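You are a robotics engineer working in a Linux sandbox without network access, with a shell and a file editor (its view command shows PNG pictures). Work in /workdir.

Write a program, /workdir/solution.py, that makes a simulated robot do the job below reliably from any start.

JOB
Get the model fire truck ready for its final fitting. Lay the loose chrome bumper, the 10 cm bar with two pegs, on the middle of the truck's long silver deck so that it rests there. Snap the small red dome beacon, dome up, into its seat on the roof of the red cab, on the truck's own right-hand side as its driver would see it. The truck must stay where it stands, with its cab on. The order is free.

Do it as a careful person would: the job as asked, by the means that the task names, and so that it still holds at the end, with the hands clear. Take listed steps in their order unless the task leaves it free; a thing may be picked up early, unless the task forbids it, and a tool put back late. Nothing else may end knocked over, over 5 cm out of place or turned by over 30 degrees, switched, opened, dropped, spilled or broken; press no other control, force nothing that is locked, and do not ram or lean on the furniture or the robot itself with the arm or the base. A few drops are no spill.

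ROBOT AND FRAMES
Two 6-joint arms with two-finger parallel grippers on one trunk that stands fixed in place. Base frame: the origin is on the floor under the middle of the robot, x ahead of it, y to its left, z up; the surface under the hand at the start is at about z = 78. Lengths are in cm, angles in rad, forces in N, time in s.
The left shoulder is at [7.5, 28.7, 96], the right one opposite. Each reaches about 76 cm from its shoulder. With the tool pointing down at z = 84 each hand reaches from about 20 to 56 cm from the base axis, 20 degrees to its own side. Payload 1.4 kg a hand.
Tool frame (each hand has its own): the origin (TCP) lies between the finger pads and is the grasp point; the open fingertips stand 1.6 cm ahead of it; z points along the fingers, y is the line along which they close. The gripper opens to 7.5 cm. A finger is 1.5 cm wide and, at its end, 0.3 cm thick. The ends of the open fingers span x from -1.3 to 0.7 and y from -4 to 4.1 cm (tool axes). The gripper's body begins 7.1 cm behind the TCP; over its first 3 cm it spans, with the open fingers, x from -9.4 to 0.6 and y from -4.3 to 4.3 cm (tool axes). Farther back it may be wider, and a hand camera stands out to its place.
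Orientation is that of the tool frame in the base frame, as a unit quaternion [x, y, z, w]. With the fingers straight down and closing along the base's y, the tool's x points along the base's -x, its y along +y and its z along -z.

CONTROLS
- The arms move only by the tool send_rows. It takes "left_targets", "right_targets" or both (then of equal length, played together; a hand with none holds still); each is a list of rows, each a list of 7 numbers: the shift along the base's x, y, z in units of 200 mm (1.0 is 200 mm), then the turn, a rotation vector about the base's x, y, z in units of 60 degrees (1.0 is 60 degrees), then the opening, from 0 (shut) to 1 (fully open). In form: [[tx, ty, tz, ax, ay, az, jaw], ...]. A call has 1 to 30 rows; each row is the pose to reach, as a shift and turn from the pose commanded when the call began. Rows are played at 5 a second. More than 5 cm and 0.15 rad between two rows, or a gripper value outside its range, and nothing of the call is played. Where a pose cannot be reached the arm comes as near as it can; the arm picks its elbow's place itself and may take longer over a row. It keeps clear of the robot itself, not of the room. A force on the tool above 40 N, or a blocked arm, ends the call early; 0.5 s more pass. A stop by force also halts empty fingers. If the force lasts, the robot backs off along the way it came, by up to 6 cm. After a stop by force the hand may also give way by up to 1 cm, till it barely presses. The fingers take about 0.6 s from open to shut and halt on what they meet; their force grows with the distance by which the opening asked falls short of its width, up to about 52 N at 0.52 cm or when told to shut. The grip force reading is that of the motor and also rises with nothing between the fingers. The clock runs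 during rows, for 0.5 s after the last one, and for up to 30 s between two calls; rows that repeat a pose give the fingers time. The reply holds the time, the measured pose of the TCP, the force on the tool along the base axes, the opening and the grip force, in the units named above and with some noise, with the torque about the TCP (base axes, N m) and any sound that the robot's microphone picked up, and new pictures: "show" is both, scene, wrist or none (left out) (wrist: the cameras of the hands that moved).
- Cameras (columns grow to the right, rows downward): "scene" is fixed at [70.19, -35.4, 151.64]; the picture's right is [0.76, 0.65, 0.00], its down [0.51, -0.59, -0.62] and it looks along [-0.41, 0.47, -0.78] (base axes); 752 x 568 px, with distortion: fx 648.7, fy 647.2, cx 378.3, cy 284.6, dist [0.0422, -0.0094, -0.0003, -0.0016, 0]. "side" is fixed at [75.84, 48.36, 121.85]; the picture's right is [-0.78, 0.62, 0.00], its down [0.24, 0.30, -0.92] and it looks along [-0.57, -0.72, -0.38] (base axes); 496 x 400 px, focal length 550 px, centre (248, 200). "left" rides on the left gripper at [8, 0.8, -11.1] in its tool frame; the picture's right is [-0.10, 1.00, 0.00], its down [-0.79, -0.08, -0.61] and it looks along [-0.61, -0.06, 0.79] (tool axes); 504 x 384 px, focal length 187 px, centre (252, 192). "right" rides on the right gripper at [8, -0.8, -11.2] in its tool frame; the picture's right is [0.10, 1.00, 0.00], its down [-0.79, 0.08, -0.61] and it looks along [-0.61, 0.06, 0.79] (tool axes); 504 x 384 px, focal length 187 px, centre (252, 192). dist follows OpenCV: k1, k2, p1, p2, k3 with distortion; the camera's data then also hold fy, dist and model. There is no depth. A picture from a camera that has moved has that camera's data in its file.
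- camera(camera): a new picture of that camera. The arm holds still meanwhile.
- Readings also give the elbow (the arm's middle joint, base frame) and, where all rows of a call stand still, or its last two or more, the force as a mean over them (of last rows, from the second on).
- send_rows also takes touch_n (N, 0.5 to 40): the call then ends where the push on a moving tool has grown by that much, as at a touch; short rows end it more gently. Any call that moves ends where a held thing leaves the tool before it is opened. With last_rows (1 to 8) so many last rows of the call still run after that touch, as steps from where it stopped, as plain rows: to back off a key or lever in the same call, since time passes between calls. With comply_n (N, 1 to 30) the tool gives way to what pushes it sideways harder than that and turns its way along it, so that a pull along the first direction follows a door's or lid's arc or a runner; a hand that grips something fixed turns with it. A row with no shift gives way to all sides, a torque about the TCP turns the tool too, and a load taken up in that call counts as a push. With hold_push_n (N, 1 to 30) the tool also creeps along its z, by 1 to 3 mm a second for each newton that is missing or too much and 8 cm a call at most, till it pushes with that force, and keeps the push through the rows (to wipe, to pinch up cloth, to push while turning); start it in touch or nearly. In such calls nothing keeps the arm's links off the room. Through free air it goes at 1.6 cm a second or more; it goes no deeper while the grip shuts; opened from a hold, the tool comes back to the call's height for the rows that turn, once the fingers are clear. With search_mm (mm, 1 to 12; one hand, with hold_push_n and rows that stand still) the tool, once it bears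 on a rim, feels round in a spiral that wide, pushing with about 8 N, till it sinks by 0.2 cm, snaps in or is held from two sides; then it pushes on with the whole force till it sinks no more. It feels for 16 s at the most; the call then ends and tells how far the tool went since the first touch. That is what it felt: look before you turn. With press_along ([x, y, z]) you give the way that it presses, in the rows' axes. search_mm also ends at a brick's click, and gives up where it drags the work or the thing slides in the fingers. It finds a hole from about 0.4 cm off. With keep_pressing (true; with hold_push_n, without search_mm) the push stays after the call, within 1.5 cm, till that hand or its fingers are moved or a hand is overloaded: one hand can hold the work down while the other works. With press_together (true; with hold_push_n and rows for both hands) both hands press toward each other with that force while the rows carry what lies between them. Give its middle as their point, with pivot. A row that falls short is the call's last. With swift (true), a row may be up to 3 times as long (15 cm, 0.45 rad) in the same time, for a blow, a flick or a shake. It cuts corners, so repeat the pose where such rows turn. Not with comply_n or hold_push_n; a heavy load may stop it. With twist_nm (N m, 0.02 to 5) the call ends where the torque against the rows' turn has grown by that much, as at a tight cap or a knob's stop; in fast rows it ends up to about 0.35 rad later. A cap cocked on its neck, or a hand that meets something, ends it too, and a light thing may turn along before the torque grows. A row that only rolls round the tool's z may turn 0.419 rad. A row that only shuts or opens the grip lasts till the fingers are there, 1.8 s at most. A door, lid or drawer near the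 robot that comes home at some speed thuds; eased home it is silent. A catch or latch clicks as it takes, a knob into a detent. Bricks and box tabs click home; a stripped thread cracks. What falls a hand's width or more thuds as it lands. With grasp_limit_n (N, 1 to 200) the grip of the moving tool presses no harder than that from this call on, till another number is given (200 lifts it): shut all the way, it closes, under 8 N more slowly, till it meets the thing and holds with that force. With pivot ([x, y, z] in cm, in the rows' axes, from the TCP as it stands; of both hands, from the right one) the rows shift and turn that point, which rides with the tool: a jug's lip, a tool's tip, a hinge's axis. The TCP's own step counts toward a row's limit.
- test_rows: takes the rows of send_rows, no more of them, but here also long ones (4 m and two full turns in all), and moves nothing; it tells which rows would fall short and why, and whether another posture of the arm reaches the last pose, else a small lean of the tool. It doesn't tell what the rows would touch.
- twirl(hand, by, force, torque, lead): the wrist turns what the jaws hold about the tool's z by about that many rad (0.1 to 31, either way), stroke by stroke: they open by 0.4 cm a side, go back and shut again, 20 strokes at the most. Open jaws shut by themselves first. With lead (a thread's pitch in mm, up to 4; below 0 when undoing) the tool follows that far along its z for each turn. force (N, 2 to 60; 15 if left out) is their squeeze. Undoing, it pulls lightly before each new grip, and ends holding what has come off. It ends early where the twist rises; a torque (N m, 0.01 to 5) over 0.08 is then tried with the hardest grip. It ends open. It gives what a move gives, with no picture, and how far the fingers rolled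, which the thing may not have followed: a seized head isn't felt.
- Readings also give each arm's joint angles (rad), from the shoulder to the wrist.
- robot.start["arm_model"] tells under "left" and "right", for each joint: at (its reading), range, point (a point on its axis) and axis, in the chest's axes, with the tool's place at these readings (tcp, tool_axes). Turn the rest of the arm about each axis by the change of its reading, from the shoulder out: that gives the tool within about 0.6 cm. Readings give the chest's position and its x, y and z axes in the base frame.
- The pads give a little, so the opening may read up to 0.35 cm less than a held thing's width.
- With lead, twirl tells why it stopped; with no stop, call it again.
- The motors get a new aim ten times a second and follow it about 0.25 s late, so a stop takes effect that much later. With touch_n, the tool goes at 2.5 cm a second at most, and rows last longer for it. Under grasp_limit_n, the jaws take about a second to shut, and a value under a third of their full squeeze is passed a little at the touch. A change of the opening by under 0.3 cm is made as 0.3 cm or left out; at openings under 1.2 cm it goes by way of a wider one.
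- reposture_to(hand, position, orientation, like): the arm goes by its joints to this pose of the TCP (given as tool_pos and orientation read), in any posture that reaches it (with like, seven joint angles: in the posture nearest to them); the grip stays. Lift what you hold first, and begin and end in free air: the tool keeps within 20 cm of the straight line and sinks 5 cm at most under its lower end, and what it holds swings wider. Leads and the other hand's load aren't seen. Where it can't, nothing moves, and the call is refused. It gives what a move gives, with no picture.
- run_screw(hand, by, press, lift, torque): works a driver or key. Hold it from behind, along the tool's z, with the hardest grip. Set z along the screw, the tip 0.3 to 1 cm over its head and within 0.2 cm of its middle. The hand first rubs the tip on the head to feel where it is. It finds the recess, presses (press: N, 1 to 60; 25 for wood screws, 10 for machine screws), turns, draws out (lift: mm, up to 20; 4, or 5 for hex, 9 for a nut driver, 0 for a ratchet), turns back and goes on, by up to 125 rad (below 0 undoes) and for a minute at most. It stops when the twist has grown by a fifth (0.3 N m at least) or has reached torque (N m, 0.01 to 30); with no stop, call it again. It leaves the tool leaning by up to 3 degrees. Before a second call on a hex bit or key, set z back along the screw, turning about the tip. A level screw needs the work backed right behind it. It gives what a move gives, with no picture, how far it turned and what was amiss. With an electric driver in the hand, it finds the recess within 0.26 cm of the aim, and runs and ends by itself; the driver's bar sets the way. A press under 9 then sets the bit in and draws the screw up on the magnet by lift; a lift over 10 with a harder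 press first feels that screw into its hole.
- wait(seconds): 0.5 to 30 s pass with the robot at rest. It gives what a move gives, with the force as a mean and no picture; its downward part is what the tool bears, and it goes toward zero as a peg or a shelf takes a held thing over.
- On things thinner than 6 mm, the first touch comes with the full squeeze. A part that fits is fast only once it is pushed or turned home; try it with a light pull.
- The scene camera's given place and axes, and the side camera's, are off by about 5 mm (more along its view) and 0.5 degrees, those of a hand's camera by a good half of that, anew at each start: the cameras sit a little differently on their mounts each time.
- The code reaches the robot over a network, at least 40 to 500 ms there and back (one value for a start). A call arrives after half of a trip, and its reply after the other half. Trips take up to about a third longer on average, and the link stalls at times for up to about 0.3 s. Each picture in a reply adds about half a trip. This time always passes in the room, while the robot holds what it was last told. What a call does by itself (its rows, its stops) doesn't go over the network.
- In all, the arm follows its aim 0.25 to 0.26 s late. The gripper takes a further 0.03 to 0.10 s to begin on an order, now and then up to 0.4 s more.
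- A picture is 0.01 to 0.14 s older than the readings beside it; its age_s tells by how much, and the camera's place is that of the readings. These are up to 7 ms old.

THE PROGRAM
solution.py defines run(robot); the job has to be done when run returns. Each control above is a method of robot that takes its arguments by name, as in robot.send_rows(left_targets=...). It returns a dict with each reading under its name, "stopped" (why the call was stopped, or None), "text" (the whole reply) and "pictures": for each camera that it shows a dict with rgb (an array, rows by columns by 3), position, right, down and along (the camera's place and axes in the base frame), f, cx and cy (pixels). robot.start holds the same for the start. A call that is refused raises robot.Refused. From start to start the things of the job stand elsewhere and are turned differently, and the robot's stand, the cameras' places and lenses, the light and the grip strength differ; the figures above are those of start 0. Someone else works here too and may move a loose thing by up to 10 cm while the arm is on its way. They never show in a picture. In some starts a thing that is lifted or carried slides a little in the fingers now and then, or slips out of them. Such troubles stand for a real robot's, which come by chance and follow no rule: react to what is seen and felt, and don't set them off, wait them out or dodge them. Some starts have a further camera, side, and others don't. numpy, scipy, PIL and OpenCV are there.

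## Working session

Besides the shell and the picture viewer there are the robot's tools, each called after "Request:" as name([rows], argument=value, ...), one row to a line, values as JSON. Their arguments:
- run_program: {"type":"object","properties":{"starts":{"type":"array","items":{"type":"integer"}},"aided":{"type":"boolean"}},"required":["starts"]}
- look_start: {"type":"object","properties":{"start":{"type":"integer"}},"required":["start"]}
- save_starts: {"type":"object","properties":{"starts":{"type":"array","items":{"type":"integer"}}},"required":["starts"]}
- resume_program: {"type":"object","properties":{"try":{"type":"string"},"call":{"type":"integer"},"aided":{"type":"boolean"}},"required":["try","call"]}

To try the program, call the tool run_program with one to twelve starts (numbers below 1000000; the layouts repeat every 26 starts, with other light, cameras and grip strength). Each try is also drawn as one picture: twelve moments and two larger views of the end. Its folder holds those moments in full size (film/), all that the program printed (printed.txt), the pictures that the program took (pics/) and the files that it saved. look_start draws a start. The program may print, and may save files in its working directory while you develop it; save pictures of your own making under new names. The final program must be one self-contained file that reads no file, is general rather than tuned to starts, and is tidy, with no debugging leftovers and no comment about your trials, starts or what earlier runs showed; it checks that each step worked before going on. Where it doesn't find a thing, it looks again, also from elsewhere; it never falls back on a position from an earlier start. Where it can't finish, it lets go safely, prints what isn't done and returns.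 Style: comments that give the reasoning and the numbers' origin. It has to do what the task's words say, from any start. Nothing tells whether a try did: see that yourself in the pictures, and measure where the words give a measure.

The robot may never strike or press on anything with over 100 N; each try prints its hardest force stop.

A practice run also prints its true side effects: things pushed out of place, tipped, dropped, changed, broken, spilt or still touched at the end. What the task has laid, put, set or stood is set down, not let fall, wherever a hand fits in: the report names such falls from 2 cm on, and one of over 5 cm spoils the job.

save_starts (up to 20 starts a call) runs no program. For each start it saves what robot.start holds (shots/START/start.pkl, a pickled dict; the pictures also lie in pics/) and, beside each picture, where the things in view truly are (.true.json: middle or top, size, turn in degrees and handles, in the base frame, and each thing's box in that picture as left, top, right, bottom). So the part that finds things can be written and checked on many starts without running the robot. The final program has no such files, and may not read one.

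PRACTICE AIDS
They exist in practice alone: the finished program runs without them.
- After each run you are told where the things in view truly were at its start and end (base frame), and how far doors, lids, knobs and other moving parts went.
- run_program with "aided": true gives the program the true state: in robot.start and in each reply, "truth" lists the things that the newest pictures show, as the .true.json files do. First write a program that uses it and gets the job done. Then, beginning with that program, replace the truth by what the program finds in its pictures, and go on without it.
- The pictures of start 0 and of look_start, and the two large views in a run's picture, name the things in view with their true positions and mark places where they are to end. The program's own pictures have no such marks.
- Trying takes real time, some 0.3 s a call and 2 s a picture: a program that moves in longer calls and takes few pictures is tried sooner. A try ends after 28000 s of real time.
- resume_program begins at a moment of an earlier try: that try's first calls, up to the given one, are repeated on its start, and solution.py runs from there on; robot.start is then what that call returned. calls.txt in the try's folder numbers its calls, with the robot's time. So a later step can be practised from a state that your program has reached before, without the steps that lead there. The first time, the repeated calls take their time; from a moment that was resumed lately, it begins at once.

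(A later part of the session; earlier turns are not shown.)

```bash
cd /workdir/dev; cat src/e_job.py
```

```text
# ---------------------------------------------------------------- ways of handling

ROOF_MIDDLE = np.array([0.0, 0.0, 87.0])
TABLE_AREA = np.array([8.0, -15.0, TABLE]), 34  # middle and radius of all that the hands can reach
DECK_AREA = DECK_MIDDLE, 21
HOLD_DOWN = np.array([0.5, -27.0, DECK_Z])  # just ahead of the rear axle, so that all wheels bear
BUMPER_GOAL = DECK_MIDDLE + [0.3, 0, 0]     # a little away from the step
BUMPER_MIDDLE = np.array([(PEG_END - BAR_WIDTH / 2) / 2, 0, 0])  # of the whole of it, pegs included
TOUCHING = 0.8       # fingers that are to touch the deck are planned this high, so as not to count as a clash
MOVED_BY = 12        # somebody may shift a loose part by 10 cm
HOVER = 4.5          # from here a hand has its last wide look, 2 cm over the bumper's lamps
BAR_HOVER = 6.5      # from here the fingers hide none of the bumper
TOUCH_GAP = 0.16     # the fingertips' outline stays this far above what they rest on
GIVE = 0.06          # pressed on it, they read about this much lower than they are
DOME_GRIP_Z = 0.7    # the fingers' ends over the table: under 0.6 they clip the rim, over 0.85 the round top
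DOME_STRADDLE = 2.8  # a centimetre of room on each side of the beacon
TAP_FORCE = 4        # N: enough to sink the peg through the joints' friction
SNAP_FORCE = 9       # N: more than the seat's catch takes
TIP_MIDDLE = np.mean(TIP_X)
# The beacon snaps in only within some 3 degrees of upright, and may sit crooked in the fingers: by up
# to 20 degrees about their closing line, less the other way. This honeycomb covers all of that.
TILTS = 5 * np.array([(ahead + aside % 2 / 2, 0.87 * aside) for aside in range(-2, 3) for ahead in range(-4, 5)])

# The ways to take the bumper: the hand's yaw from the pegs' direction (degrees), where in the bumper's
# frame the fingers go, and their opening as they come down. They go across the bar, between the pegs
# or at the strip's nearer end, or else round both pegs. Costs count like degrees of lean.
Grip = collections.namedtuple("Grip", "yaw at straddle cost")
GRIPS = [Grip(-90, (-0.15, 0, 0), 2.8, 0), Grip(90, (-0.15, 0, 0), 2.8, 0),
         Grip(-90, (-0.1, 2.4, 0), 2.8, 10), Grip(90, (-0.1, -2.4, 0), 2.8, 10),
         Grip(0, (2.0, 0, 0), 3.9, 8), Grip(180, (2.0, 0, 0), 3.9, 8)]
# A part in a hand: its middle and balls round it in the tool's frame, the tool's axes for setting
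# it down, and the joints with which it was taken.
Load = collections.namedtuple("Load", "middle balls axes taken")


def lowest_tip(R, opening):
    """The height of the fingers' lowest corner over the TCP (below 0)."""
    return min(R[2] @ [x, side * opening / 2, TIP_Z] for x in TIP_X for side in (-1, 1))


def over(place, R, grip_x, height, opening):
    """The TCP's place that puts the point grip_x of the fingers' end edge straight above place,
    with their lowest corner at that height over it."""
    p = place - R @ [grip_x, 0, TIP_Z]
    return np.r_[p[:2], place[2] + height - lowest_tip(R, opening)]


def cheapest(choices, rate):
    """Of the choices, each a cost followed by the arguments of rate, the one that costs least
    once rate's cost is added; or None."""
    best = np.inf, None
    for cost, *choice in sorted(choices):
        if cost < best[0]:
            best = min(best, (cost + rate(*choice), *choice), key=lambda rated: rated[0])
    return best if best[0] < np.inf else None


def standing_cost(hand, place, R, grip_x, opening, elbow):
    """What it costs to stand at place: coming near the truck, and bending the elbow less than
    the given angle (rad). A stretched arm jumps by millimetres whenever it is told anything."""
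    p = over(place, R, grip_x, 0, opening)
    gap = min(hand.clearance(p + z * UP, R, opening, table=False) for z in (0, 2, HOVER))
    q = hand.solve(p, R, 0.06) if gap > 0.3 else None
    return np.inf if q is None else 30 * max(0, 1.6 - gap) + 100 * max(0, elbow - q[2])


def within(aside, up=np.inf):
    """A test whether an error is that small (cm)."""
    return lambda error: length(error[:2]) < aside and abs(error[2]) < up


def home_in(hand, aim, measure, good, tries, openings=None):
    """Slide in again and again, correcting the aim, till the error that measure() gives (cm, in
    the truck's frame) passes good(error). Gives the aim and whether it passed."""
    for count in range(tries):
        hand.slide_in(aim, openings=openings)
        error = measure()
        note("  home_in", error)
        if good(error):
            return aim, True
        # Later errors are mostly chance, which should not be followed in full.
        share = 0.85 if count < 1 or length(error) > 0.6 else 0.5 if count < 4 else 0.3
        aim = hand.moved(aim, share * error)
    return aim, False


def feel(hand, aim, level):
    """From aim, go down till the fingers meet a surface near that level. The camera gives its
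    height only to some millimetres, and a grip needs it to one.
    Gives the aim at which they just touch; the hand is left pressing with about 6 N."""
    def height():
        p, R = hand.pose()
        return p[2] + lowest_tip(R, hand.opening) + GIVE - TOUCH_GAP - level

    start = height()
    for below in (0.9, 1.4, 1.9):
        hand.slide_in(hand.moved(aim, -(start + below) * UP), max(1, start + below))
        found = height()
        note("touch", hand, below, found)
        if found + below > 0.7:  # held up by more than friction could
            hand.offset = hand.offset - found * UP
            return hand.moved(aim, (found - start) * UP)
    raise Trouble("the fingers don't meet the surface")


def let_go(hand):
    """Open slowly and only as far as needed, and draw the fingers up."""
    width = hand.read("gripper_width")
    hand.send([hand.aim] * 5, np.linspace(width, min(width + 1.4, FULL_OPEN), 5))
    hand.load = None
    hand.rise(4)


def park(hand):
    """Take the hand back beside the robot, with what it holds."""
    if hand.opening == 0 and (not hand.holds() or hand.load is None):
        let_go(hand)
    if np.abs(hand.joints() - hand.parking()).max() > 0.2:
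        hand.rise(3)
        hand.travel(hand.parking())


class Pinch:
    """Brings a hand's pads round the standing beacon. It topples at a touch and can be held only
    by a band some 3 mm high, so the hand is placed to half a millimetre before it shuts."""

    def __init__(self, hand, dome, grip_x):
        self.hand, self.dome, self.grip_x = hand, dome, grip_x
        self.touching = None  # a picture taken with the fingers on the table
        self.heights = []     # the hand's offset in height, by each picture since
        self.sags = []        # how far under its aim the hand stood each time

    def error(self, height):
        """From the fingers to their place round the dome, with their ends at that height."""
        hand = self.hand
        view = hand.look()
        if self.touching and (fitted := align_with_table(view, self.touching)):
            self.heights.append(hand.offset[2] + fitted.place[2] - view.place[2])
            hand.offset[2] = np.median(self.heights)
        hand.sight_fingers(afresh=False)
        view = hand.placed()
        pixel = measure_dome(view, self.dome, 1.0)
        if pixel is None:
            raise Trouble("the beacon is not where it was")
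        self.dome = view.on_level(pixel, TABLE + DOME_Z)
        p, R = hand.pose()
        return over(self.dome - DOME_Z * UP, R, self.grip_x, height, DOME_WIDTH) - p

    def approach(self):
        """Come down from above and feel for the table on both sides of the beacon. Gives the aim."""
        hand, lift = self.hand, (DOME_GRIP_Z - TOUCH_GAP) * UP
        aim = hand.moved(hand.joints(), self.error(2.0))
        aim, _ = home_in(hand, aim, lambda: self.error(2.0), within(0.25, 0.4), 6)
        aim = hand.moved(feel(hand, aim, TABLE), lift)
        aim, _ = home_in(hand, aim, lambda: self.error(DOME_GRIP_Z), lambda error: length(error) < 0.25, 6)
        # The give varies by a millimetre, so heights are counted from a picture taken at a second touch.
        aim = hand.moved(feel(hand, aim, TABLE), lift)
        self.touching, self.heights = hand.look().carried(np.eye(3), GIVE * UP), [hand.offset[2]]
        return aim

    def centred(self, error):
        """Whether both pads would meet the dome together. A hand that has come to rest lower than
        usual doesn't count, as it springs back up when it shuts."""
        steady = len(self.sags) > 4 and self.sags[-1] < np.median(self.sags) + 0.03
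        return steady and abs(error @ self.hand.pose()[1][:, 1]) < 0.04 and within(0.1, 0.06)(error)

    def settled_error(self, height):
        """The first few orders to the fingers can jolt the arm by a millimetre; later ones don't.
        So a hand that stands well moves them in the air, and is measured again."""
        self.sags.append(self.hand.lag()[2])
        error = self.error(height)
        if not self.centred(error):
            return error
        for opening in (2.0, 1.6, 2.0, 1.6):
            self.hand.set_opening(opening, 1)
        note("  rehearsed", error, self.hand)
        return self.error(height)

    def close(self, aim):
        """Centre the fingers and shut them. Gives the aim and the dome's place in the tool's frame."""
        hand = self.hand
        for height in DOME_GRIP_Z - np.array([0, 0.05, 0.1]):
            if hand.opening == 0:
                hand.set_opening(1.6, 1)
            aim, there = home_in(hand, aim, lambda: self.settled_error(height), self.centred, 90, (2.6, 1.6))
            if not there:
                raise Trouble("the fingers won't centre on the beacon")
            p, R = hand.pose()
            held = R.T @ (self.dome - p) * [1, 0, 1]
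            note("before close", hand, held, len(self.sags), np.percentile(self.heights[1:] or [9], [10, 50, 90]) - self.heights[0])
            hand.set_opening(0, 1)
            hand.look()  #dev
            note("closed", hand, hand.read("gripper_width"), hand.pose()[0] - p)
            # The dome's wall reads 0.6. Less is its round top, by which it would squirt out.
            if not hand.holds() or hand.read("gripper_width") > 0.55:
                break
        return aim, held


class Search:
    """The odds of where the seat's hole lies, as the camera sees it, and of how crooked the beacon
    sits in the fingers. Places are the dome's, counted from where it should be over the seat."""

    def __init__(self, sight, reachable):
        self.along = sight * [1, 1, 0] / length(sight[:2])
        self.across = np.cross(UP, self.along)
        leans = -np.radians(TILTS) @ [self.across, self.along]  # each sets one tilt upright
        possible = [not lean.any() or reachable(lean) for lean in leans]
        self.tilts, self.leans = TILTS[possible], leans[possible]
        self.grid = level_grid(np.zeros(3), 0.72, 0.03)
        self.untried = np.ones((len(self.leans), *self.grid.shape[:2]))
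        self.levels = [0.0]  # how high over the roof each tap seemed to end

    def sunk(self, at):
        """Whether a tap ended deeper than the others by about half of the peg's 0.2 cm."""
        return at @ SEAT_SLOPE < np.median(self.levels) - 0.1

    def tilt_odds(self):
        """Fingers that are too low, as the taps' level shows, clip the rim and tilt it backward."""
        likeliest = np.clip(40 * (np.median(self.levels) - 0.02), -9, 0), 0
        return 1 / (1 + length((self.tilts - likeliest) / (6, 2.5)) ** 2)

    def rockings(self, lean):
        """The changes of lean to try with the peg in the hole, which it enters up to 12 degrees off."""
        off = length(self.leans - lean)
        odds = self.tilt_odds() * np.exp(-0.5 * (off / 0.12) ** 2) * np.where(off == 0, 9, 1)
        return [self.leans[k] - lean for k in np.argsort(-odds) if off[k] < np.radians(12)]

    def after_miss(self, at, lean):
        """Take in a tap that missed, and give the place and the lean for the next."""
        self.levels.append(at @ SEAT_SLOPE)
        tilts = (lean - self.leans)[:, None, None]
        pegs = at - DOME_Z * np.cross(tilts, UP)
        # A miss halves the odds within the hole's play of 0.5 mm and 4 degrees.
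        near = np.hypot(length(tilts) / 0.07, length((self.grid - pegs)[..., :2]) / 0.045)
        self.untried *= 1 - 0.5 * np.exp(-0.5 * near ** 2)
        # The camera is least sure along its view, which drops 1 in 1.6; the taps' level shows that error.
        beyond = np.clip(-1.6 * np.median(self.levels), -0.6, 0.6)
        off = self.grid - beyond * self.along
        far = np.hypot(off @ self.along / (0.1 + 0.2 * abs(beyond)), off @ self.across / 0.07)
        odds = self.untried * (np.exp(-0.5 * far ** 2) + 0.03 * np.exp(-0.5 * (far / 2.5) ** 2))
        odds = np.array([cv2.GaussianBlur(places, (0, 0), 1.7) for places in odds])  # a tap's own scatter
        # A new lean spoils the next tap's aim, so it has to be worth that.
        odds *= self.tilt_odds()[:, None, None] * np.where(length(tilts) == 0, 1.5, 1)
        k, *cell = np.unravel_index(odds.argmax(), odds.shape)
        return self.grid[tuple(cell)], self.leans[k]


# ---------------------------------------------------------------- the job

class Job:
    def __init__(self, robot):
        self.link = Link(robot)
        self.hands = [Hand(self.link, side) for side in ("left", "right")]
        self.front, self.rear = self.hands  # by the truck's ends; settled once it is found
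        self.fixed = [name for name in ("scene", "side") if name in robot.start["pictures"]]
        self.cameras = collections.deque(self.fixed + self.hands)
        self.first_views = [View(robot.start["pictures"][hand.side]) for hand in self.hands]
        self.tried = []  # each grip on the bumper so far: the hand, its yaw and the bumper's place

    # -------- finding the way about

    def survey(self):
        """Fold both arms back, which frees the view, and find the truck."""
        for hand in self.hands:
            hand.follow(hand.between([hand.joints(), hand.parking()]), FULL_OPEN)
        # The fixed cameras' places are the better known; the hands' first pictures are the reserve.
        for view in itertools.chain((self.link.view(name) for name in self.fixed[::-1] * 2), self.first_views):
            _, origin, yaw = find_truck(view)
            fitted = self.align_fixed(view.inside(turn(UP * yaw), origin))
            if fitted is not None:
                axes = view.axes @ fitted.axes.T
                frame = turn(UP * np.arctan2(axes[1, 0], axes[0, 0]))
                roof = view.on_level(fitted.project(ROOF_MIDDLE), ROOF_MIDDLE[2])
                for hand in self.hands:
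                    hand.frame, hand.origin = frame, roof - ROOF_MIDDLE
                self.rear, self.front = sorted(self.hands, key=lambda hand: hand.shoulder()[1])
                note("truck", hand.origin, np.degrees(np.arctan2(axes[1, 0], axes[0, 0])))
                return
        raise Trouble("the truck is not to be seen")
< truncated lines 281-430 >
...not in the fingers")

    @staticmethod
    def sight_load(hand):
        """See where the dome sits between the pads, taking its height there as known."""
        hand.look()
        view, middle, up = hand.own, hand.load.middle, hand.load.axes[2]
        pixel = measure_dome(view, middle, 0.6)
        if pixel is not None:
            ray = view.ray(pixel)
            hand.load = hand.load._replace(middle=view.place + ray * ((middle - view.place) @ up) / (ray @ up))

    @staticmethod
    def seat_error(hand, height=0.0):
        """From the held beacon to the place where its peg is at that height over the seat."""
        for _ in range(3):
            hand.look()
            if not hand.holds():
                raise Trouble("the beacon is not in the fingers")
            if hand.sight_truck(afresh=False):
                p, R = hand.pose()
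                return SEAT + (DOME_Z + height) * UP - (p + R @ hand.load.middle)
        raise Trouble("the roof can't be made out")

    def find_hole(self, hand, aim):
        """Tap round the seat, starting from aim. Whenever the peg sinks in, yield the hand's aim and
        the further leans that may set the beacon upright, the likeliest first.

        The hole leaves about 0.5 mm of play and has no lead-in, and sliding the peg only drags the
        loose cab along. Each tap lands a millimetre off by chance, and the camera tells where."""
        search = Search(SEAT - hand.placed().place, lambda lean: hand.leant(aim, lean, hand.load.middle)[2] > 0.5)
        wanted, lean = np.zeros(3), np.zeros(3)
        for _ in range(300):
            leaning = hand.leant(aim, lean, hand.load.middle)
            hand.slide_in(leaning, 1.5)
            hand.press(leaning, TAP_FORCE)
            at, level = -self.seat_error(hand), hand.reading()[0][2]
            note("tap", _, at, at @ SEAT_SLOPE, np.degrees(lean[:2]).round(), hand, hand.read("gripper_width"))
            if self.link.snapped or search.sunk(at):
                yield leaning, search.rockings(lean)
            # Straight up before anything else: the peg may have caught in the hole's mouth.
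            hand.press(leaning, 0)
            for height in (1.3, 1.6, 1.9, 2.2):
                hand.send(hand.between([hand.aim, hand.moved(leaning, height * UP)]))
                if hand.reading()[0][2] > level + 0.5:
                    break
            # This is a light pull, too. If the beacon went home unheard, the loose cab comes along.
            gain = -self.seat_error(hand)[2] - at[2]
            note("  pull", height, hand.reading()[0][2] - level, gain)
            if gain < 0.2:
                self.link.snapped = True
                hand.press(leaning, SNAP_FORCE)
                yield leaning, [np.zeros(3)]
            miss = (wanted - at) * [1, 1, 0]
            likeliest, lean = search.after_miss(at, lean)
            # A small miss is mostly chance.
            aim = hand.moved(aim, likeliest - wanted + miss * (0.7 if length(miss) > 0.25 else 0.4))
            wanted = likeliest

    def snap_in(self, hand, aim, leans):
        """With the peg in the hole, push, and rock till the beacon is upright enough to take.
        Gives whether it is home, with the fingers open round it."""
        peg = hand.load.middle - DOME_Z * hand.load.axes[2]
        for lean in leans:
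            leaning = hand.leant(aim, lean, peg)
            if not self.link.snapped:
                hand.press(leaning, SNAP_FORCE)
                self.link.listen()
                note("rock", np.degrees(lean[:2]).round(), hand, self.link.snapped)
            if self.link.snapped:
                # A strained grip can lever it out again unless the push lasts till the fingers are off.
                hand.set_opening(2.0)
                self.link.listen()
                note("opened", hand, self.link.snapped)
                if self.link.snapped:
                    hand.load = None
                    hand.press(leaning, 0)
                    return True
                hand.set_opening(0)
        return False

    def seat_beacon(self):
        if self.link.snapped:
            return
        hand = self.front
        dome = None if hand.holds() else self.seek_beacon()
        self.hold_truck(self.rear)
        if dome is not None:
            self.take_beacon(hand, dome)
        R = hand.load.axes
        goal = SEAT + DOME_Z * UP - R @ hand.load.middle
        hand.travel(hand.moved(hand.reach(goal, R), 2.5 * UP))
        hand.look()
        hand.sight_truck(afresh=False)
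        note("over seat", hand, hand.read("gripper_width"))
        aim, _ = home_in(hand, hand.reach(goal + 0.6 * UP, R), lambda: self.seat_error(hand, 0.6),
                         within(0.15, 0.15), 8)
        # Down by that height and by the peg's length.
        if not any(self.snap_in(hand, *sunk) for sunk in self.find_hole(hand, hand.moved(aim, -0.85 * UP))):
            raise Trouble("the beacon doesn't snap in")
        hand.rise(3)
        hand.look()  #dev
        note("released", hand, self.link.snapped)
        if not self.link.snapped:
            raise Trouble("the beacon came out again")

    # -------- the bumper

    @staticmethod
    def sight_bumper(view, areas, doubt=0):
        """The bumper's place and yaw, or None; each area is a place on a surface and a radius. The
        camera's height may be off by doubt (cm), which at a grazing angle changes the strip's size."""
        score, place, yaw, level = best_of((*find_bumper(view, near, radius, near[2] + z), near[2])
                                           for near, radius in areas for z in {-doubt, 0, doubt, 2 * doubt})
        # Grain and gleams score about 0.2, the strip 0.3 to 0.9; the fit of its edges then decides.
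        found = measure_bumper(view, place, yaw, [0.5, 0.5, 0.05 + doubt / 2]) if score > 0.25 else None
        note("sight bumper", score, place, found)
        if found is None:
            return None
        top = BAR_HEIGHT * UP
        return view.on_level(view.project(found[0] + top), level + BAR_HEIGHT) - top, found[1]

    def seek_bumper(self):
        for view in self.views():
            if found := self.sight_bumper(view, [DECK_AREA, TABLE_AREA]):
                return found
        raise Trouble("the bumper is not to be seen")

    @staticmethod
    def is_laid(place, yaw):
        """Whether the bumper lies in the deck's middle, clear of the step and of the edge."""
        reach = BAR_HALF * abs(np.sin(yaw)) + BAR_WIDTH / 2
        return length(place - DECK_MIDDLE) < 2.8 and STEP_X - 0.3 < place[0] - reach and place[0] + reach < DECK_HALF

    @staticmethod
    def plan_deck(hand, grip, pitch):
        """The cost of laying the bumper along the deck with that grip, and the hand's attitude for it."""
        def way_round(yaw):
            R = attitude(yaw + grip.yaw, pitch)
            at = BUMPER_GOAL + turn(UP * np.radians(yaw)) @ (grip.at - BUMPER_MIDDLE) + TOUCHING * UP
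            twist = 1 - np.cos(np.radians(yaw + grip.yaw - hand.bearing(at)))
            return standing_cost(hand, at, R, TIP_MIDDLE, 1.5, 0.8) + twist, R

        return min(map(way_round, (0, 180)), key=lambda way: way[0])

    def plan_bumper(self, hand, place, yaw):
        """The most upright way to take the bumper that also reaches the deck: (cost, grip, skew, pitch,
        roll) or None. Skewed fingers turn it as they close; rolled ones lift a pad off it, which costs most."""
        def rate(grip, skew, pitch, roll):
            R = attitude(np.degrees(yaw) + grip.yaw + skew, pitch, roll)
            at = place + turn(UP * yaw) @ grip.at + TOUCHING * UP * over_deck(place)
            return standing_cost(hand, at, R, TIP_MIDDLE, grip.straddle, 0.8)

        # What has failed with the bumper at this place is likely to fail again.
        failed = [grip_yaw for by, grip_yaw, at in self.tried if by is hand and length(at - place) < 1]
        choices = []
        for grip, pitch in itertools.product(GRIPS, range(-20, 41, 4)):
            cost = grip.cost + 20 * failed.count(grip.yaw) + abs(pitch) + self.plan_deck(hand, grip, pitch)[0]
            rolls = range(-12, 13, 4) if grip.yaw % 180 else [0]  # the pegs are too low for any
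            choices += [(cost + 1.5 * abs(skew) + 2.5 * abs(roll), grip, skew, pitch, roll)
                        for skew in (-10, 0, 10) for roll in rolls]
        return cheapest(choices, rate)

    def confirm_bumper(self, hand, place, yaw):
        """Where the hand's newest picture shows the bumper, or None. It must be within the hand's own error."""
        found = self.sight_bumper(hand.placed(), [(place, MOVED_BY)], 0.5)
        if found and (length(found[0] - place) > 2.5 or np.cos(found[1] - yaw) < np.cos(0.15)):
            raise Trouble("the bumper has been moved")
        return found

    def hover_over_bumper(self, hand, goal, opening, place, yaw):
        """Take the hand above the joints of goal, see that the bumper is still at place, and correct
        the hand's pose by it. Gleams or the truck may hide the strip from one point of view."""
        ahead = hand.pose(goal)[1][:, 0] * [-1, -1, 0]
        stands = [hand.moved(goal, (BAR_HOVER + up) * UP + by * ahead) for up in (0, 4) for by in (0, 4, 8)]
        strip = place + np.array([(x, y, BAR_HEIGHT) for x in (-1, 1) for y in (-3, 3)]) @ turn(UP * yaw).T
        free = [q for q in stands if not hand.own.carried(*hand.pose(q)[::-1]).behind_truck(strip, 0).any()]
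        for q in free[:3]:
            hand.travel(q, opening)
            hand.look()
            if found := self.confirm_bumper(hand, place, yaw):
                p, R = hand.pose()
                hand.correct(p + place - found[0], turn(UP * (yaw - found[1])) @ R)
                return
        if free:
            raise Trouble("the bumper is not where it was")
        hand.travel(stands[0], opening)  # the truck that hides it has to serve as the landmark
        hand.look()
        hand.sight_truck(afresh=False)

    def straddle_bumper(self, hand, grip, R, place, yaw):
        """Come down with the fingers on both sides of the grip's point. Gives the aim and the place
        where the bumper was last seen."""
        def goal(R, height):
            return over(place + turn(UP * yaw) @ grip.at, R, TIP_MIDDLE, height, grip.straddle)

        def error(height):
            nonlocal place
            # Low down, the camera grazes the strip or the fingers hide it; the last place then holds.
            if found := measure_bumper(hand.look(), place, yaw, [0.15, 0.15, 0.15]):
                place = np.r_[found[0][:2], place[2]]
            elif height > 0:
                self.confirm_bumper(hand, place, yaw)
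            note("  track bumper", found)
            p, now = hand.pose()
            return goal(now, height) - p

        aim = hand.leant(hand.joints(), UP * turn_between(hand.pose()[1], R)[2], np.zeros(3))
        aim = hand.moved(aim, goal(R, 1.9) - hand.pose()[0])  # about a centimetre over the bar
        aim, _ = home_in(hand, aim, lambda: error(1.9), within(0.2, 0.4), 8)
        # The fingers stay lightly on the surface, which keeps them at the low bar's height.
        aim = hand.moved(feel(hand, aim, place[2]), -0.3 * UP)
        aim, _ = home_in(hand, aim, lambda: error(0) * [1, 1, 0], within(0.3), 6)
        return aim, place

    def take_bumper(self, place, yaw):
        """Gives the hand that holds it."""
        plans = [(plan[0] + 5 * (hand is self.front), hand)  # the other one is nearer to the deck
                 for hand in self.hands if (plan := self.plan_bumper(hand, place, yaw))]
        if not plans:
            raise Trouble("the bumper is out of reach")
        hand = min(plans, key=lambda plan: plan[0])[1]
        place, yaw = self.sight_bumper(self.lookout(hand, place), [(place, MOVED_BY)]) or (place, yaw)
        plan = self.plan_bumper(hand, place, yaw)
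        note("plan", hand.side, plan)
        if plan is None:
            raise Trouble("the bumper is out of reach")
        _, grip, skew, pitch, roll = plan
        self.tried.append((hand, grip.yaw, place))
        R, at_deck = attitude(np.degrees(yaw) + grip.yaw + skew, pitch, roll), self.plan_deck(hand, grip, pitch)[1]
        goal = hand.reach(over(place + turn(UP * yaw) @ grip.at, R, TIP_MIDDLE, 0, grip.straddle), R)
        self.hover_over_bumper(hand, goal, grip.straddle, place, yaw)
        aim, place = self.straddle_bumper(hand, grip, R, place, yaw)
        # Closing lines it up with the pads and centres it between them.
        p, R = hand.pose()
        bar, axes = R.T @ (place - p) * [1, 0, 1], attitude(grip.yaw, pitch).T
        hand.set_opening(0, 3)
        note("closed bumper", hand.read("gripper_width"), bar)
        if hand.holds():
            balls = [(*(bar + axes @ (x, y, 1)), 1) for x, y in ((0, -4), (0, 0), (0, 4), (1.8, -1), (1.8, 1))]
            hand.load = Load(bar + axes @ BUMPER_MIDDLE, balls, at_deck, aim)
            hand.rise(1)
            hand.draw_out()
            hand.look()  #dev
            note("lifted bumper", hand.read("gripper_width"))
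        if not hand.holds():
            raise Trouble("the bumper is not in the fingers")
        return hand

    def lay_bumper(self):
        hand = next((hand for hand in self.hands if hand.holds()), None)
        if hand is None:
            found = self.seek_bumper()
            if self.is_laid(*found):
                return
            hand = self.take_bumper(*found)
        R = hand.load.axes
        goal = BUMPER_GOAL + 1.2 * UP - R @ hand.load.middle  # higher than the hand can err
        aim = hand.reach(goal, R)
        hand.travel(hand.moved(aim, 1.5 * UP))
        hand.look()
        hand.sight_truck(afresh=False)
        note("over deck", hand.read("gripper_width"), hand)
        aim, _ = home_in(hand, aim, lambda: goal - hand.pose()[0], lambda error: length(error) < 0.3, 4)
        # The fingertips stood on the table with it, so they meet the deck together.
        hand.press(feel(hand, aim, DECK_Z), 0)
        hand.rise(0.25)  # fingers that open while they bear on the deck would roll the truck
        note("down bumper", hand.read("gripper_width"))
        let_go(hand)
        self.withdraw()
        found = self.seek_bumper()
        note("final", found)
        if not self.is_laid(*found):
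            raise Trouble("the bumper doesn't lie in the deck's middle")


def run(robot):
    job = Job(robot)
    try:
        job.survey()
    except Trouble as trouble:
        print("Not done: the beacon and the bumper, as", trouble)
        return
    # The beacon comes first, since seating it needs a hand on the deck.
    for step, undone in ((job.seat_beacon, "the beacon is not in its seat"),
                         (job.lay_bumper, "the bumper is not in the deck's middle")):
        if not job.persist(step, 6):
            print("Not done:", undone)
            job.persist(job.put_back, 2)
    job.persist(job.withdraw, 2)
```

```bash
cd /workdir/dev; sed -n 278,435p src/e_job.py
```

```text
                note("truck", hand.origin, np.degrees(np.arctan2(axes[1, 0], axes[0, 0])))
                return
        raise Trouble("the truck is not to be seen")

    @staticmethod
    def align_fixed(view):
        """The truck may be some cm and degrees off, the camera's own tilt only about 0.5 degrees."""
        return align_with_truck(view, ROOF_MIDDLE, np.array([1.5, 1.5, 0.4, 0.008, 0.008, 0.06]))

    def views(self):
        """A new picture of each camera in turn, in the truck's frame; the hands look from above it."""
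        for camera in self.cameras:
            if camera in self.hands:
                view = self.lookout(camera, SEAT if camera is self.front else DECK_MIDDLE)
                camera.travel(camera.parking())
            else:
                view = self.link.view(camera).inside(self.front.frame, self.front.origin)
                view = self.align_fixed(view) or view
            yield view

    def lookout(self, hand, place):
        """Look down on the truck and on place from above, and take the hand's bearings anew."""
        # From over the cab slantwise back, or from over the deck's middle: both ends are in view.
        y, yaw = (0, -40) if place[1] > -8 or hand is self.front else (-22, 0)
        for x, z in ((3, 94), (0, 96), (-4, 94)):
            choices = (hand.solve(np.array([x, y, z]), attitude(yaw, pitch), 0.12) for pitch in range(5, 41, 5))
            q = next((q for q in choices if q is not None and q[2] > 0.7), None)
            if q is not None:
                hand.travel(q, FULL_OPEN)
                hand.mount = np.eye(3), np.zeros(3)
                hand.look()
                if hand.sight_fingers(afresh=True) and (view := hand.sight_truck(afresh=True)):
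                    note("lookout", hand)
                    return view
                note("lookout FAILED", hand)
        raise Trouble(f"the {hand.side} hand's camera can't make out the truck")

    def withdraw(self):
        """Take both hands away from the truck; the one that steadies it goes last, but in any case."""
        try:
            park(self.front)
        finally:
            park(self.rear)

    def put_back(self):
        """Set what a hand still holds down where it was taken."""
        for hand in self.hands:
            if hand.holds():
                above = hand.moved(hand.load.taken, 1.5 * UP)
                hand.travel(hand.moved(above, 2 * UP))
                hand.slide_in(above)
                hand.slide_in(hand.load.taken)
                let_go(hand)

    def persist(self, step, tries):
        """Try a step, each time from clear hands, till it works; gives whether it did."""
        for _ in range(tries):
            try:
                self.withdraw()
                step()
                return True
            except Trouble as trouble:
                print("Setback:", trouble)
                self.cameras.rotate(-1)  # the first one may have misled
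                note("TROUBLE", step.__name__, str(trouble), self.front, _truth("chrome bumper"))
        return False

    # -------- the beacon

    @staticmethod
    def sight_beacon(view, area, least):
        """The dome's place, or None. It is redder than the wood by 0.3 or more from close by, and
        by about half of that where it covers only a few pixels."""
        score, place = find_beacon(view, *area)
        note("sight beacon", score, place)
        return place if score > least else None

    def seek_beacon(self):
        for view in self.views():
            if (dome := self.sight_beacon(view, TABLE_AREA, 0.13)) is not None:
                return dome
        raise Trouble("the beacon is not to be seen")

    @staticmethod
    def dome_grip_x(pitch):
        """A leaning pad reaches lowest at one corner, so the dome is taken nearer to that."""
        return np.clip(0.15 + pitch / 70, -0.2, 0.55)

    @staticmethod
    def plan_seat(hand, pitch):
        """The hand's attitude over the seat, or None. Best is the view from the front left, which
        has the roof and the deck beside the fingers."""
        for yaw in sorted(range(-120, 121, 10), key=lambda yaw: abs(yaw + 29)):
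            R = attitude(yaw, pitch)
            q = hand.solve(over(SEAT, R, 0.2, 0, 1), R, 0.1)
            if q is not None and q[2] > 0.8:
                return R
        return None

    def plan_beacon(self, hand, dome):
        """The most upright way to take the beacon that also reaches the seat: the hand's attitude at
        the beacon and at the seat, and its pitch. The pads must stand plumb, since the dome lines
        up with them, and the less the hand turns afterwards the better."""
        def rate(yaw, pitch):
            R = attitude(yaw, pitch)
            return standing_cost(hand, dome - DOME_Z * UP, R, self.dome_grip_x(pitch), DOME_STRADDLE, 1.1)

        at_seat = {pitch: R for pitch in range(-15, 46, 3) if (R := self.plan_seat(hand, pitch)) is not None}
        plan = cheapest([(abs(pitch - 6) + 3 * max(0, pitch - 30) + abs(yaw + 30) / 8, yaw, pitch)
                         for pitch in at_seat for yaw in range(-180, 180, 5)], rate)
        note("plan", hand.side, plan, dome)
        if plan is None:
            raise Trouble("the beacon is out of reach")
        _, yaw, pitch = plan
        return attitude(yaw, pitch), at_seat[pitch], pitch

    def hold_truck(self, hand):
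        """The seat lies ahead of the front axle, and the push that snaps the beacon in would about
        tip the truck. A few newtons on the deck prevent that, and keep it from rolling."""
        self.lookout(hand, HOLD_DOWN)
        yaw = hand.bearing(HOLD_DOWN)
        plan = cheapest([(pitch, pitch) for pitch in range(0, 31, 5)], lambda pitch: standing_cost(
            hand, HOLD_DOWN + 2 * UP, attitude(yaw, pitch), TIP_MIDDLE, 1.5, 1.1))
        if plan is None:
            raise Trouble("the deck is out of reach")
        R = attitude(yaw, plan[1])
        aim = hand.reach(over(HOLD_DOWN, R, TIP_MIDDLE, 1.5, 1.5), R)
        hand.travel(hand.moved(aim, 1.5 * UP), 1.5)
        hand.slide_in(aim)
        feel(hand, aim, DECK_Z)

    def take_beacon(self, hand, dome):
        seen = self.sight_beacon(self.lookout(hand, dome), (dome, MOVED_BY), 0.13)
        dome = dome if seen is None else seen
        for _ in range(4):  # till it is found where it was expected
            R, at_seat, pitch = self.plan_beacon(hand, dome)
            goal = hand.reach(over(dome - DOME_Z * UP, R, self.dome_grip_x(pitch), 0, DOME_STRADDLE), R)
            hand.travel(hand.moved(goal, HOVER * UP), DOME_STRADDLE)
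            expected, dome = dome, self.sight_beacon(hand.look(), (dome, MOVED_BY), 0.2)
            note("hover", hand)
            if dome is None:
                raise Trouble("the beacon is not where it was")
            if length(dome - expected) < 1.5:
                break
        pinch = Pinch(hand, dome, self.dome_grip_x(pitch))
        aim, held = pinch.close(pinch.approach())
        if hand.holds():
            hand.load = Load(held, [], at_seat, aim)
            hand.rise(3)
            self.sight_load(hand)
            note("lifted", hand, hand.read("gripper_width"), hand.load.middle)
        if not hand.holds():
            raise Trouble("the beacon is not in the fingers")

    @staticmethod
    def sight_load(hand):
        """See where the dome sits between the pads, taking its height there as known."""
        hand.look()
```

```bash
cd /workdir/dev; cat src/d_arm.py; cat src/z_dev.py; cat replay.py
```

```text
# ---------------------------------------------------------------- the arms

# How far (rad) each joint trails its aim before friction lets it move, from the shoulder out.
DEAD_BAND = np.array([3, 13, 6, 5, 3, 6]) * 1e-3
STIFFNESS = np.array([80, 80, 80, 10, 10, 10])  # N m for each rad that a joint trails its aim
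STRAIGHT_ELBOW = 0.3  # rad: the arm is stretched at 0.24, and near that the hand can't be steered
TIP_Z, TIP_X = 1.6, (-0.46, 0.59)  # the fingers' end edge in the tool's frame


class Link:
    """The robot, with the newest of each reading."""

    def __init__(self, robot):
        self.robot, self.state = robot, dict(robot.start)
        self.snapped = False  # whether a snap was heard, and no pop since

    def call(self, control, **arguments):
        try:
            reply = getattr(self.robot, control)(**arguments)
        except self.robot.Refused as refusal:
            raise Trouble(f"the robot refused a move: {refusal}") from None
        self.state.update(reply)
        for sound in re.findall("snap|pop", str(reply.get("heard"))):
            self.snapped = sound == "snap"
        return reply

    def listen(self):
        """A part may snap or pop a moment after the hand has stopped."""
        self.call("wait", seconds=0.5)

    def view(self, camera):
        return View(self.call("camera", camera=camera)["pictures"][camera])


class Arm:
    """One arm's kinematics and moves, by its readings and in the base frame. Moves are planned for
    the joints, since that is where the friction is."""

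    def __init__(self, link, side):
        self.link, self.side = link, side
        model = link.state["arm_model"][side]
        chest = square(np.transpose(link.state["chest axes"]))
        origin = np.array(link.state["chest position"])
        self.used = length(model["axis"]) > 0.5  # six of the seven listed joints exist
        self.rest = np.array(model["at"])[self.used]
        self.low, self.high = np.array(model["range"])[self.used].T
        self.low[2] = STRAIGHT_ELBOW
        self.points = np.array(model["point"])[self.used] @ chest.T + origin
        self.axes = np.array(model["axis"])[self.used] @ chest.T
        self.axes /= length(self.axes)[:, None]
        self.rest_tcp = chest @ model["tcp"] + origin
        self.rest_axes = square(chest @ np.transpose(model["tool_axes"]))
        self.bias = np.zeros(6)   # rad: how far the joints truly stand beyond their readings
        self.aim = self.joints()  # what was last commanded, less the sag: rows count from it
        self.opening = FULL_OPEN

    def read(self, name):
        return np.array(self.link.state[f"{self.side}_{name}"])

    def joints(self):
        return self.read("joint angles")[self.used]

    def reading(self):
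        return self.read("tool_pos"), Rotation.from_quat(self.read("orientation")).as_matrix()

    def forward(self, q, jacobian=False):
        """The hand's pose with these joint readings, as the robot's arm model tells it."""
        steps = turn(self.axes * (q + self.bias - self.rest)[:, None])
        R, t = np.eye(3), np.zeros(3)
        points, axes = np.empty((6, 3)), np.empty((6, 3))
        for j in range(6):
            points[j], axes[j] = R @ self.points[j] + t, R @ self.axes[j]
            R = R @ steps[j]
            t = points[j] - R @ self.points[j]
        p, R = R @ self.rest_tcp + t, R @ self.rest_axes
        if jacobian:  # a radian counts as 20 cm, the length of the hand
            return p, R, np.vstack([np.cross(axes, p - points).T, 20 * axes.T])
        return p, R

    def nominal(self, q):
        """The pose that the robot itself reckons with for these joints."""
        return self.forward(q - self.bias)

    def inverse(self, p, R, margin):
        """The joints for a pose, keeping the margin (rad) from their limits, or None."""
        bearing, rest_bearing = (np.arctan2(*(to - self.points[0])[1::-1]) for to in (p, self.rest_tcp))
        swivel = (np.arctan2(-R[0, 1], R[1, 1]) - bearing + np.pi) % (2 * np.pi) - np.pi
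        if abs(swivel) > self.high[5] + 0.4:
            return None
        first, last = np.sign(self.axes[[0, 5]] @ UP)  # the two arms are mirror images
        q = np.array([self.rest[0] + first * (bearing - rest_bearing), 1.0, 1.0, 1.0, np.pi / 2, last * swivel])
        before = np.inf
        for count in range(30):
            q = np.clip(q, self.low + margin, self.high - margin)
            p_now, R_now, J = self.forward(q, True)
            error = np.r_[p - p_now, 20 * turn_between(R_now, R)]
            if length(error) < 0.005:
                return q
            if length(error) > 0.97 * before and count > 4:
                break
            before = length(error)
            step = np.linalg.solve(J.T @ J + 0.02 * np.eye(6), J.T @ error)
            q = q + step / max(1, np.abs(step).max() / 0.5)
        return None

    def shifted(self, q, shift):
        """Joints that shift the hand; its attitude is kept as far as the joints allow."""
        steps = int(np.ceil(length(shift) / 1.0))
        for _ in range(steps):
            J = self.forward(q, True)[2] * np.array([1, 1, 1, 0.1, 0.1, 0.1])[:, None]
            wanted = np.r_[np.divide(shift, steps), 0, 0, 0]
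            q = np.clip(q + np.linalg.solve(J.T @ J + 0.5 * np.eye(6), J.T @ wanted), self.low, self.high)
        return q

    def strain(self, force):
        """What to add to the aims so that the fingertips, where they stand, push with that force (N).
        Merely aiming lower would push along the fingers, as the wrist is so much softer than the rest."""
        _, R, J = self.forward(self.joints(), True)
        torque = J[:3].T @ force + J[3:].T @ np.cross(TIP_Z * R[:, 2], force) / 20
        return torque / 100 / STIFFNESS

    def send(self, aims, openings=None, **options):
        """Play joint aims as rows."""
        openings = np.broadcast_to(self.opening if openings is None else openings, len(aims))
        self.opening = openings[-1]
        for first in range(0, len(aims), 30):
            p0, R0 = self.nominal(self.aim)
            rows = [[*((p - p0) / 20), *(turn_between(R0, R) / (np.pi / 3)), opening / FULL_OPEN]
                    for (p, R), opening in zip(map(self.nominal, aims[first:first + 30]), openings[first:])]
            reply = self.link.call("send_rows", **{f"{self.side}_targets": np.array(rows).tolist()}, **options)
            self.aim = aims[first + len(rows) - 1]
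            if reply["stopped"]:
                self.aim = self.joints()  # after a stop, rows count from where the hand is
                raise Trouble(f"the {self.side} arm was stopped: {reply['stopped']}")
            # A strained wrist alone is reported as falling short too, but by no distance.
            if any(float(cm) > 1 for cm in re.findall(r"short by (\d+\.?\d*) cm", reply["text"])):
                raise Trouble(f"the {self.side} hand can't reach far enough")

    def set_opening(self, opening, rows=2, **options):
        self.send([self.aim] * rows, opening, **options)

    def between(self, corners):
        """Joint waypoints through the corners, about 2 cm or 0.07 rad of the hand apart."""
        path = []
        for start, end in zip(corners, corners[1:]):
            J = self.forward((start + end) / 2, True)[2] @ (end - start)
            steps = int(np.ceil(max(length(J[:3]) / 2, length(J[3:]) / 20 / 0.07, np.abs(end - start).max() / 0.1)))
            path += [start + (end - start) * (k + 1) / steps for k in range(steps)]
        return path

    def lag(self):
        """From the hand to its aim."""
        return self.nominal(self.aim)[0] - self.reading()[0]

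    def astray(self):
        """Whether something holds the hand back: friction and sag leave it only up to 1.5 cm from its aim."""
        return length(self.lag()) > 2.5

    def follow(self, path, opening=None):
        """Go along joint waypoints, each joint's aim leading by its dead band."""
        start = last = self.joints()
        lead, aims = self.aim - last, []
        for q in path + path[-1:]:
            moving = np.abs(q - last) > 4e-4
            lead = np.where(moving, np.sign(q - last) * DEAD_BAND, lead)
            last = np.where(moving, q, last)
            aims.append(last + lead)
        self.send(self.between([self.aim, aims[0]])[:-1] + aims, opening)
        if self.astray():  # it may only be late
            self.link.call("wait", seconds=2)
            if self.astray():
                self.aim = self.joints()
                raise Trouble(f"the {self.side} arm doesn't get to where it was sent")
        q = self.joints()  # a joint that has moved trails by its dead band; the rest is sag
        kept = np.clip(self.aim - q, -1.5 * DEAD_BAND, 1.5 * DEAD_BAND)
        self.aim = q + np.where(np.abs(q - start) > 0.02, lead, kept)

    def slide_in(self, aim, run_up=1.0, openings=None):
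        """Come down onto an aim so that every joint is sliding, and always the same way round:
        friction then leaves the hand at the same place each time, within a millimetre. The wrist
        makes up for the sideways part; a run-up of 1 is about a centimetre high."""
        J = self.forward(aim, True)[2]
        way = np.array([3.5, 16, 10.5, 0, 0, 9]) * 1e-3 * run_up
        way[3:5] = np.linalg.lstsq(J[:2, 3:5], -J[:2] @ way, rcond=None)[0]
        lead, rows = np.sign(way) * DEAD_BAND, round(3 * run_up)
        back = self.between([self.aim, aim - way - lead])
        aims = back + back[-1:] + [aim + lead - way * k / rows for k in range(rows, -1, -1)] + [aim + lead, aim]
        if openings:  # wide on the way, narrow once there
            self.send(aims + [aim], [openings[0]] * len(aims) + [openings[1]])
        else:
            self.send(aims)

    def press(self, aim, force):
        """Bear straight down with that force (N), aim being where the hand just touches."""
        goal = aim + self.strain(-force * UP)
        self.send(self.between([self.aim, goal]) + [goal])

    def rocked(self, q, lean, pivot):
        """Joints that turn the hand by a small rotation vector about a point of the tool's frame."""
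        fixed = self.forward(q)[0] + self.forward(q)[1] @ pivot
        for _ in range(3):
            _, R, J = self.forward(q, True)
            q = q + np.linalg.solve(J, np.r_[np.cross(R @ pivot, lean), 20 * lean] / 3)
        p, R = self.forward(q)
        return self.shifted(q, fixed - p - R @ pivot)


class Hand(Arm):
    """An arm as its camera measures it against the truck, in the truck's frame."""

    def __init__(self, link, side):
        super().__init__(link, side)
        self.frame, self.origin = np.eye(3), np.zeros(3)  # the truck's frame in the base frame
        self.offset = np.zeros(3)                         # the error that the joints' bias leaves
        self.mount = np.eye(3), np.zeros(3)               # from the camera's given seat to its true one
        self.own = None                                   # the newest picture, in the tool's frame
        self.load = None                                  # what it holds

    def pose(self, q=None):
        """The hand's true pose with these joints, or else as it stands."""
        p, R = self.forward(self.joints() if q is None else q)
        if q is None:  # the tool's pose is read more finely than the joints are
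            (p_read, R_read), (p0, R0) = self.reading(), self.nominal(self.joints())
            p, R = p + p_read - p0, R_read @ R0.T @ R
        return (p - self.origin) @ self.frame + self.offset, self.frame.T @ R

    def correct(self, p, R):
        """Take this as the hand's true pose. The readings' twist follows the wrist's three joints."""
        for _ in range(2):
            axes = self.forward(self.joints(), True)[2][3:, 3:] / 20
            self.bias[3:] += np.linalg.solve(axes, self.frame @ turn_between(self.pose()[1], R))
        self.offset = self.offset + p - self.pose()[0]

    def solve(self, p, R, margin=0.02):
        """The joints for a true pose, or None."""
        return self.inverse(self.frame @ (p - self.offset) + self.origin, self.frame @ R, margin)

    def reach(self, p, R):
        """The joints for a true pose. Up to 3 cm beyond the arm's range, the attitude gives way."""
        outward = turn(UP * np.radians(self.bearing(p)))[:, 0]
        for beyond in range(4):
            if (q := self.solve(p - beyond * outward, R, 0)) is not None:
                return self.moved(q, beyond * outward)
        raise Trouble(f"the {self.side} hand can't reach far enough")

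    def moved(self, q, shift):
        return self.shifted(q, self.frame @ shift)

    def leant(self, q, lean, pivot):
        return self.rocked(q, self.frame @ lean, pivot)

    def shoulder(self):
        return (self.points[0] - self.origin) @ self.frame

    def bearing(self, p):
        """The direction (degrees) in which a place lies from the shoulder."""
        x, y, _ = p - self.shoulder()
        return np.degrees(np.arctan2(y, x))

    def shape(self, opening):
        """Balls (tool x, y, z, radius) round the fingers, the body, the camera and the load."""
        balls = [(x, side * (opening / 2 + thick), z, 0) for side in (-1, 1)
                 for z, back, thick in ((TIP_Z, -0.5, 0.3), (-1.2, -2.6, 0.8), (-3, -4.2, 1.6), (-5, -6.5, 2.6))
                 for x in np.linspace(back, 0.6, 3)]
        balls += [(x, y, -7.1, 0) for x in np.linspace(-9.4, 0.6, 5) for y in (-4.3, 0, 4.3)]
        balls += [(3, 0, -13, 0.8), (6, 0, -13, 0.8), (8.6, 0.8 if self.side == "left" else -0.8, -11.9, 1.8)]
        return np.array(balls + (self.load.balls if self.load else []))

    def clearance(self, p, R, opening, table=True):
        """How near the hand comes to the truck, and to the table, in this pose."""
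        balls = self.shape(opening)
        points = balls[:, :3] @ R.T + p
        outside = np.maximum(np.maximum(TRUCK_BOXES[:, None, 0] - points, points - TRUCK_BOXES[:, None, 1]), 0)
        gaps = length(outside).min(axis=0)
        if table:  # 1.5 cm more for the loose parts on it
            gaps = np.minimum(gaps, points[:, 2] - TABLE - 1.5)
        return (gaps - balls[:, 3]).min()

    def travel(self, goal, opening=None):
        """Go to the joints of goal by the lowest way that keeps 2 cm off the truck and the table.
        Where the ends are nearer than that, the way must leave them steeply."""
        start = self.joints()
        widest = max(self.opening, opening or 0)
        ends = [(p, self.clearance(p, R, widest)) for p, R in map(self.pose, (start, goal))]

        def free(q):
            p, R = self.pose(q)
            wanted = min(2.0, *(gap + 0.5 * length((p - end)[:2]) for end, gap in ends))
            return self.clearance(p, R, widest) > wanted - 0.15

        for up, down in sorted(itertools.product((0, 3, 6, 9, 13), repeat=2), key=sum):
            path = self.between([start, self.moved(start, UP * up), self.moved(goal, UP * down), goal])
            if all(map(free, path)):
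                return self.follow(path or [goal], opening)
        raise Trouble(f"the {self.side} hand has no free way")

    def rise(self, height):
        q = self.joints()
        self.follow([self.moved(q, UP * z) for z in np.linspace(0, height, 2 + int(height))[1:]])

    def draw_out(self):
        """Shift the load away from the truck, should it reach in under the deck's edge."""
        p, R = self.pose()
        if self.clearance(p, R, 0, table=False) < 1:
            shifts = [2.5 * turn(UP * angle)[0] for angle in np.arange(8) * np.pi / 4]
            shift = max(shifts, key=lambda shift: self.clearance(p + shift, R, 0, table=False))
            self.follow([self.moved(self.joints(), shift * part) for part in (0.5, 1)])

    def parking(self):
        """Beside the robot, back from the table and clear of the other arm."""
        side = 1 if self.side == "left" else -1
        return self.inverse(np.array([23, side * 39, 100]), attitude(side * 25), 0.02)

    def holds(self):
        """Empty fingers shut all the way; the thinnest grip, on the beacon, reads about 0.6 cm."""
        return self.opening == 0 and self.read("gripper_width") > 0.35

    def look(self):
        """Take a picture with the hand's camera, and give it in the truck's frame."""
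        own = self.link.view(self.side).inside(*self.reading()[::-1]).carried(*self.mount)
        mask_gripper(own, self.read("gripper_width"))
        self.own = own
        return self.placed()

    def placed(self):
        """The newest picture in the truck's frame."""
        return self.own.carried(*self.pose()[::-1])

    def sight_fingers(self, afresh):
        """Correct the camera's seat by where the newest picture shows the fingers. Only wide open
        do they tell their distance; after that, just their middle is followed."""
        own, width = copy.copy(self.own), self.read("gripper_width")
        own.clear = np.ones_like(own.clear)
        # A hand's camera sits about 3 mm and 0.2 degrees off its given seat.
        slack = np.array([0.3, 0.3, 0.3, 0.003, 0.003, 0.003] if afresh else [0, 0.05, 0, 0, 0, 0])
        reaches = (8, 6, 4, 3, 2, 2) if afresh else (2, 2)
        fitted, counts = fit_edges(own, lambda view: finger_outlines(view, width), own.place, slack, reaches)
        if any(fits < 0.6 * seen for seen, fits in counts):
            return False
        axes = square(fitted.axes @ own.axes.T)
        self.mount = axes @ self.mount[0], axes @ (self.mount[1] - own.place) + fitted.place
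        mask_gripper(fitted, width)
        self.own = fitted
        return True

    def sight_truck(self, afresh):
        """Correct the hand's pose by where the newest picture shows the truck, and give the picture
        with that pose. The joints' bias hardly changes, so only a fresh start takes the attitude over."""
        p, R = self.pose()
        # The readings alone are off by up to a centimetre and 6 degrees; once corrected, by a third of that.
        slack = np.array([1.2, 1.2, 0.7, 0.06, 0.06, 0.06] if afresh else [0.4, 0.4, 0.3, 0.015, 0.015, 0.015])
        fitted = align_with_truck(self.placed(), p, slack, 50 if afresh else 30)
        if fitted is not None:
            axes = fitted.axes @ self.own.axes.T
            self.correct(fitted.place - axes @ self.own.place, axes if afresh else R)
        return fitted




# ---- dev wrapper
import sys, pickle, time
sys.path.insert(0,'/workdir/dev')
import geo
np.set_printoptions(precision=2,suppress=True,linewidth=200,legacy='1.25')
_LOG=[]; _S={}
_call=Link.call
def _dev_call(self,control,**kw):
    r=_call(self,control,**kw); _S['link']=self
    pics={k:dict(v,rgb=cv2.imencode('.png',v['rgb'])[1]) for k,v in r.get('pictures',{}).items()} if SAVE else {}
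    _LOG.append((control,dict({k:v for k,v in self.state.items() if k!='arm_model'},pictures=pics)))
    for t in r.get('truth',None) or []: _S[t['name']]=dict(t,n=len(_LOG))
    for l in r['text'].split('\n'):
        if l.startswith('heard') or (l and not l.startswith(('left','right','chest','time_s','picture','stops so')) and control=='send_rows'): print('   #%d'%len(_LOG),l[:150])
    return r
Link.call=_dev_call
SAVE=True
def _truth(name):
    t,c=_S.get(name),_S.get('truck cab')
    if not t or not c: return ''
    return '%s%s t%d y%d%s'%(name.split()[-1][:2],np.array(t['centre'])-[*c['centre'][:2],0],t['tilt'],t['yaw'],'' if t['n']==len(_LOG) else '(old)')
def note(*w):
    def f(x):
        if isinstance(x,Hand): return '<%s dp%s dR%s %s>'%(x.side[0],x.offset,np.degrees(x.bias[3:]).round(1),_truth('roof beacon'))
        if isinstance(x,(float,np.floating)): return '%.2f'%x
        if isinstance(x,(tuple,list)): return '('+' '.join(f(y) for y in x)+')'
        return str(x)
    with open('notes.txt','a') as o: print('#%d'%len(_LOG),*map(f,w),_truth('chrome bumper') if 'bumper' in str(w[0]) or w[0] in('final',) else '',file=o)
_run=run
def run(robot):
    t=time.process_time()
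    pickle.dump(robot.start,open('start.pkl','wb'))
    try: _run(robot)
    finally:
        pickle.dump(_LOG,open('log.pkl','wb')); note('cpu',time.process_time()-t)
RESUME=None
_run2=run
def run(robot):
    if RESUME:
        import replay
        d='/workdir/runs/'+RESUME[0]
        fake=replay.Fake(pickle.load(open(d+'/start.pkl','rb')),pickle.load(open(d+'/log.pkl','rb'))); real=robot
        class Both:
            start=fake.start; Refused=real.Refused
            def __getattr__(s,name): return getattr(fake if fake.n<RESUME[1] else real,name)
        robot=Both()
    _run2(robot)
# replay a logged run with its own solution.py; usage: from replay import *; m,robot=load('034_start0')
import pickle,glob,cv2,numpy as np,types,os,sys
sys.path.insert(0,'/workdir/dev')
import geo
class Fake:
    class Refused(Exception): pass
    def __init__(s,start,log): s.start,s.log,s.n=start,log,0
    def __getattr__(s,name):
        def f(**kw):
            c,st=s.log[s.n]; s.n+=1
            assert c==name,(c,name,s.n)
            r=dict(st); r['pictures']={k:dict(v,rgb=cv2.imdecode(v['rgb'],1)) for k,v in st['pictures'].items()}
            return r
        return f
def load(run,src=None):
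    d='/workdir/runs/'+run; log=pickle.load(open(d+'/log.pkl','rb'))
    s=int(run.split('start')[1])
    start=pickle.load(open(d+'/start.pkl','rb')) if os.path.exists(d+'/start.pkl') else geo.start(s)
    m=types.ModuleType('m'); os.makedirs('/tmp/rp',exist_ok=True); os.chdir('/tmp/rp')
    exec(compile(open(src or d+'/solution.py').read(),'sol','exec'),m.__dict__)
    m.SAVE=False
    return m,Fake(start,log)
```

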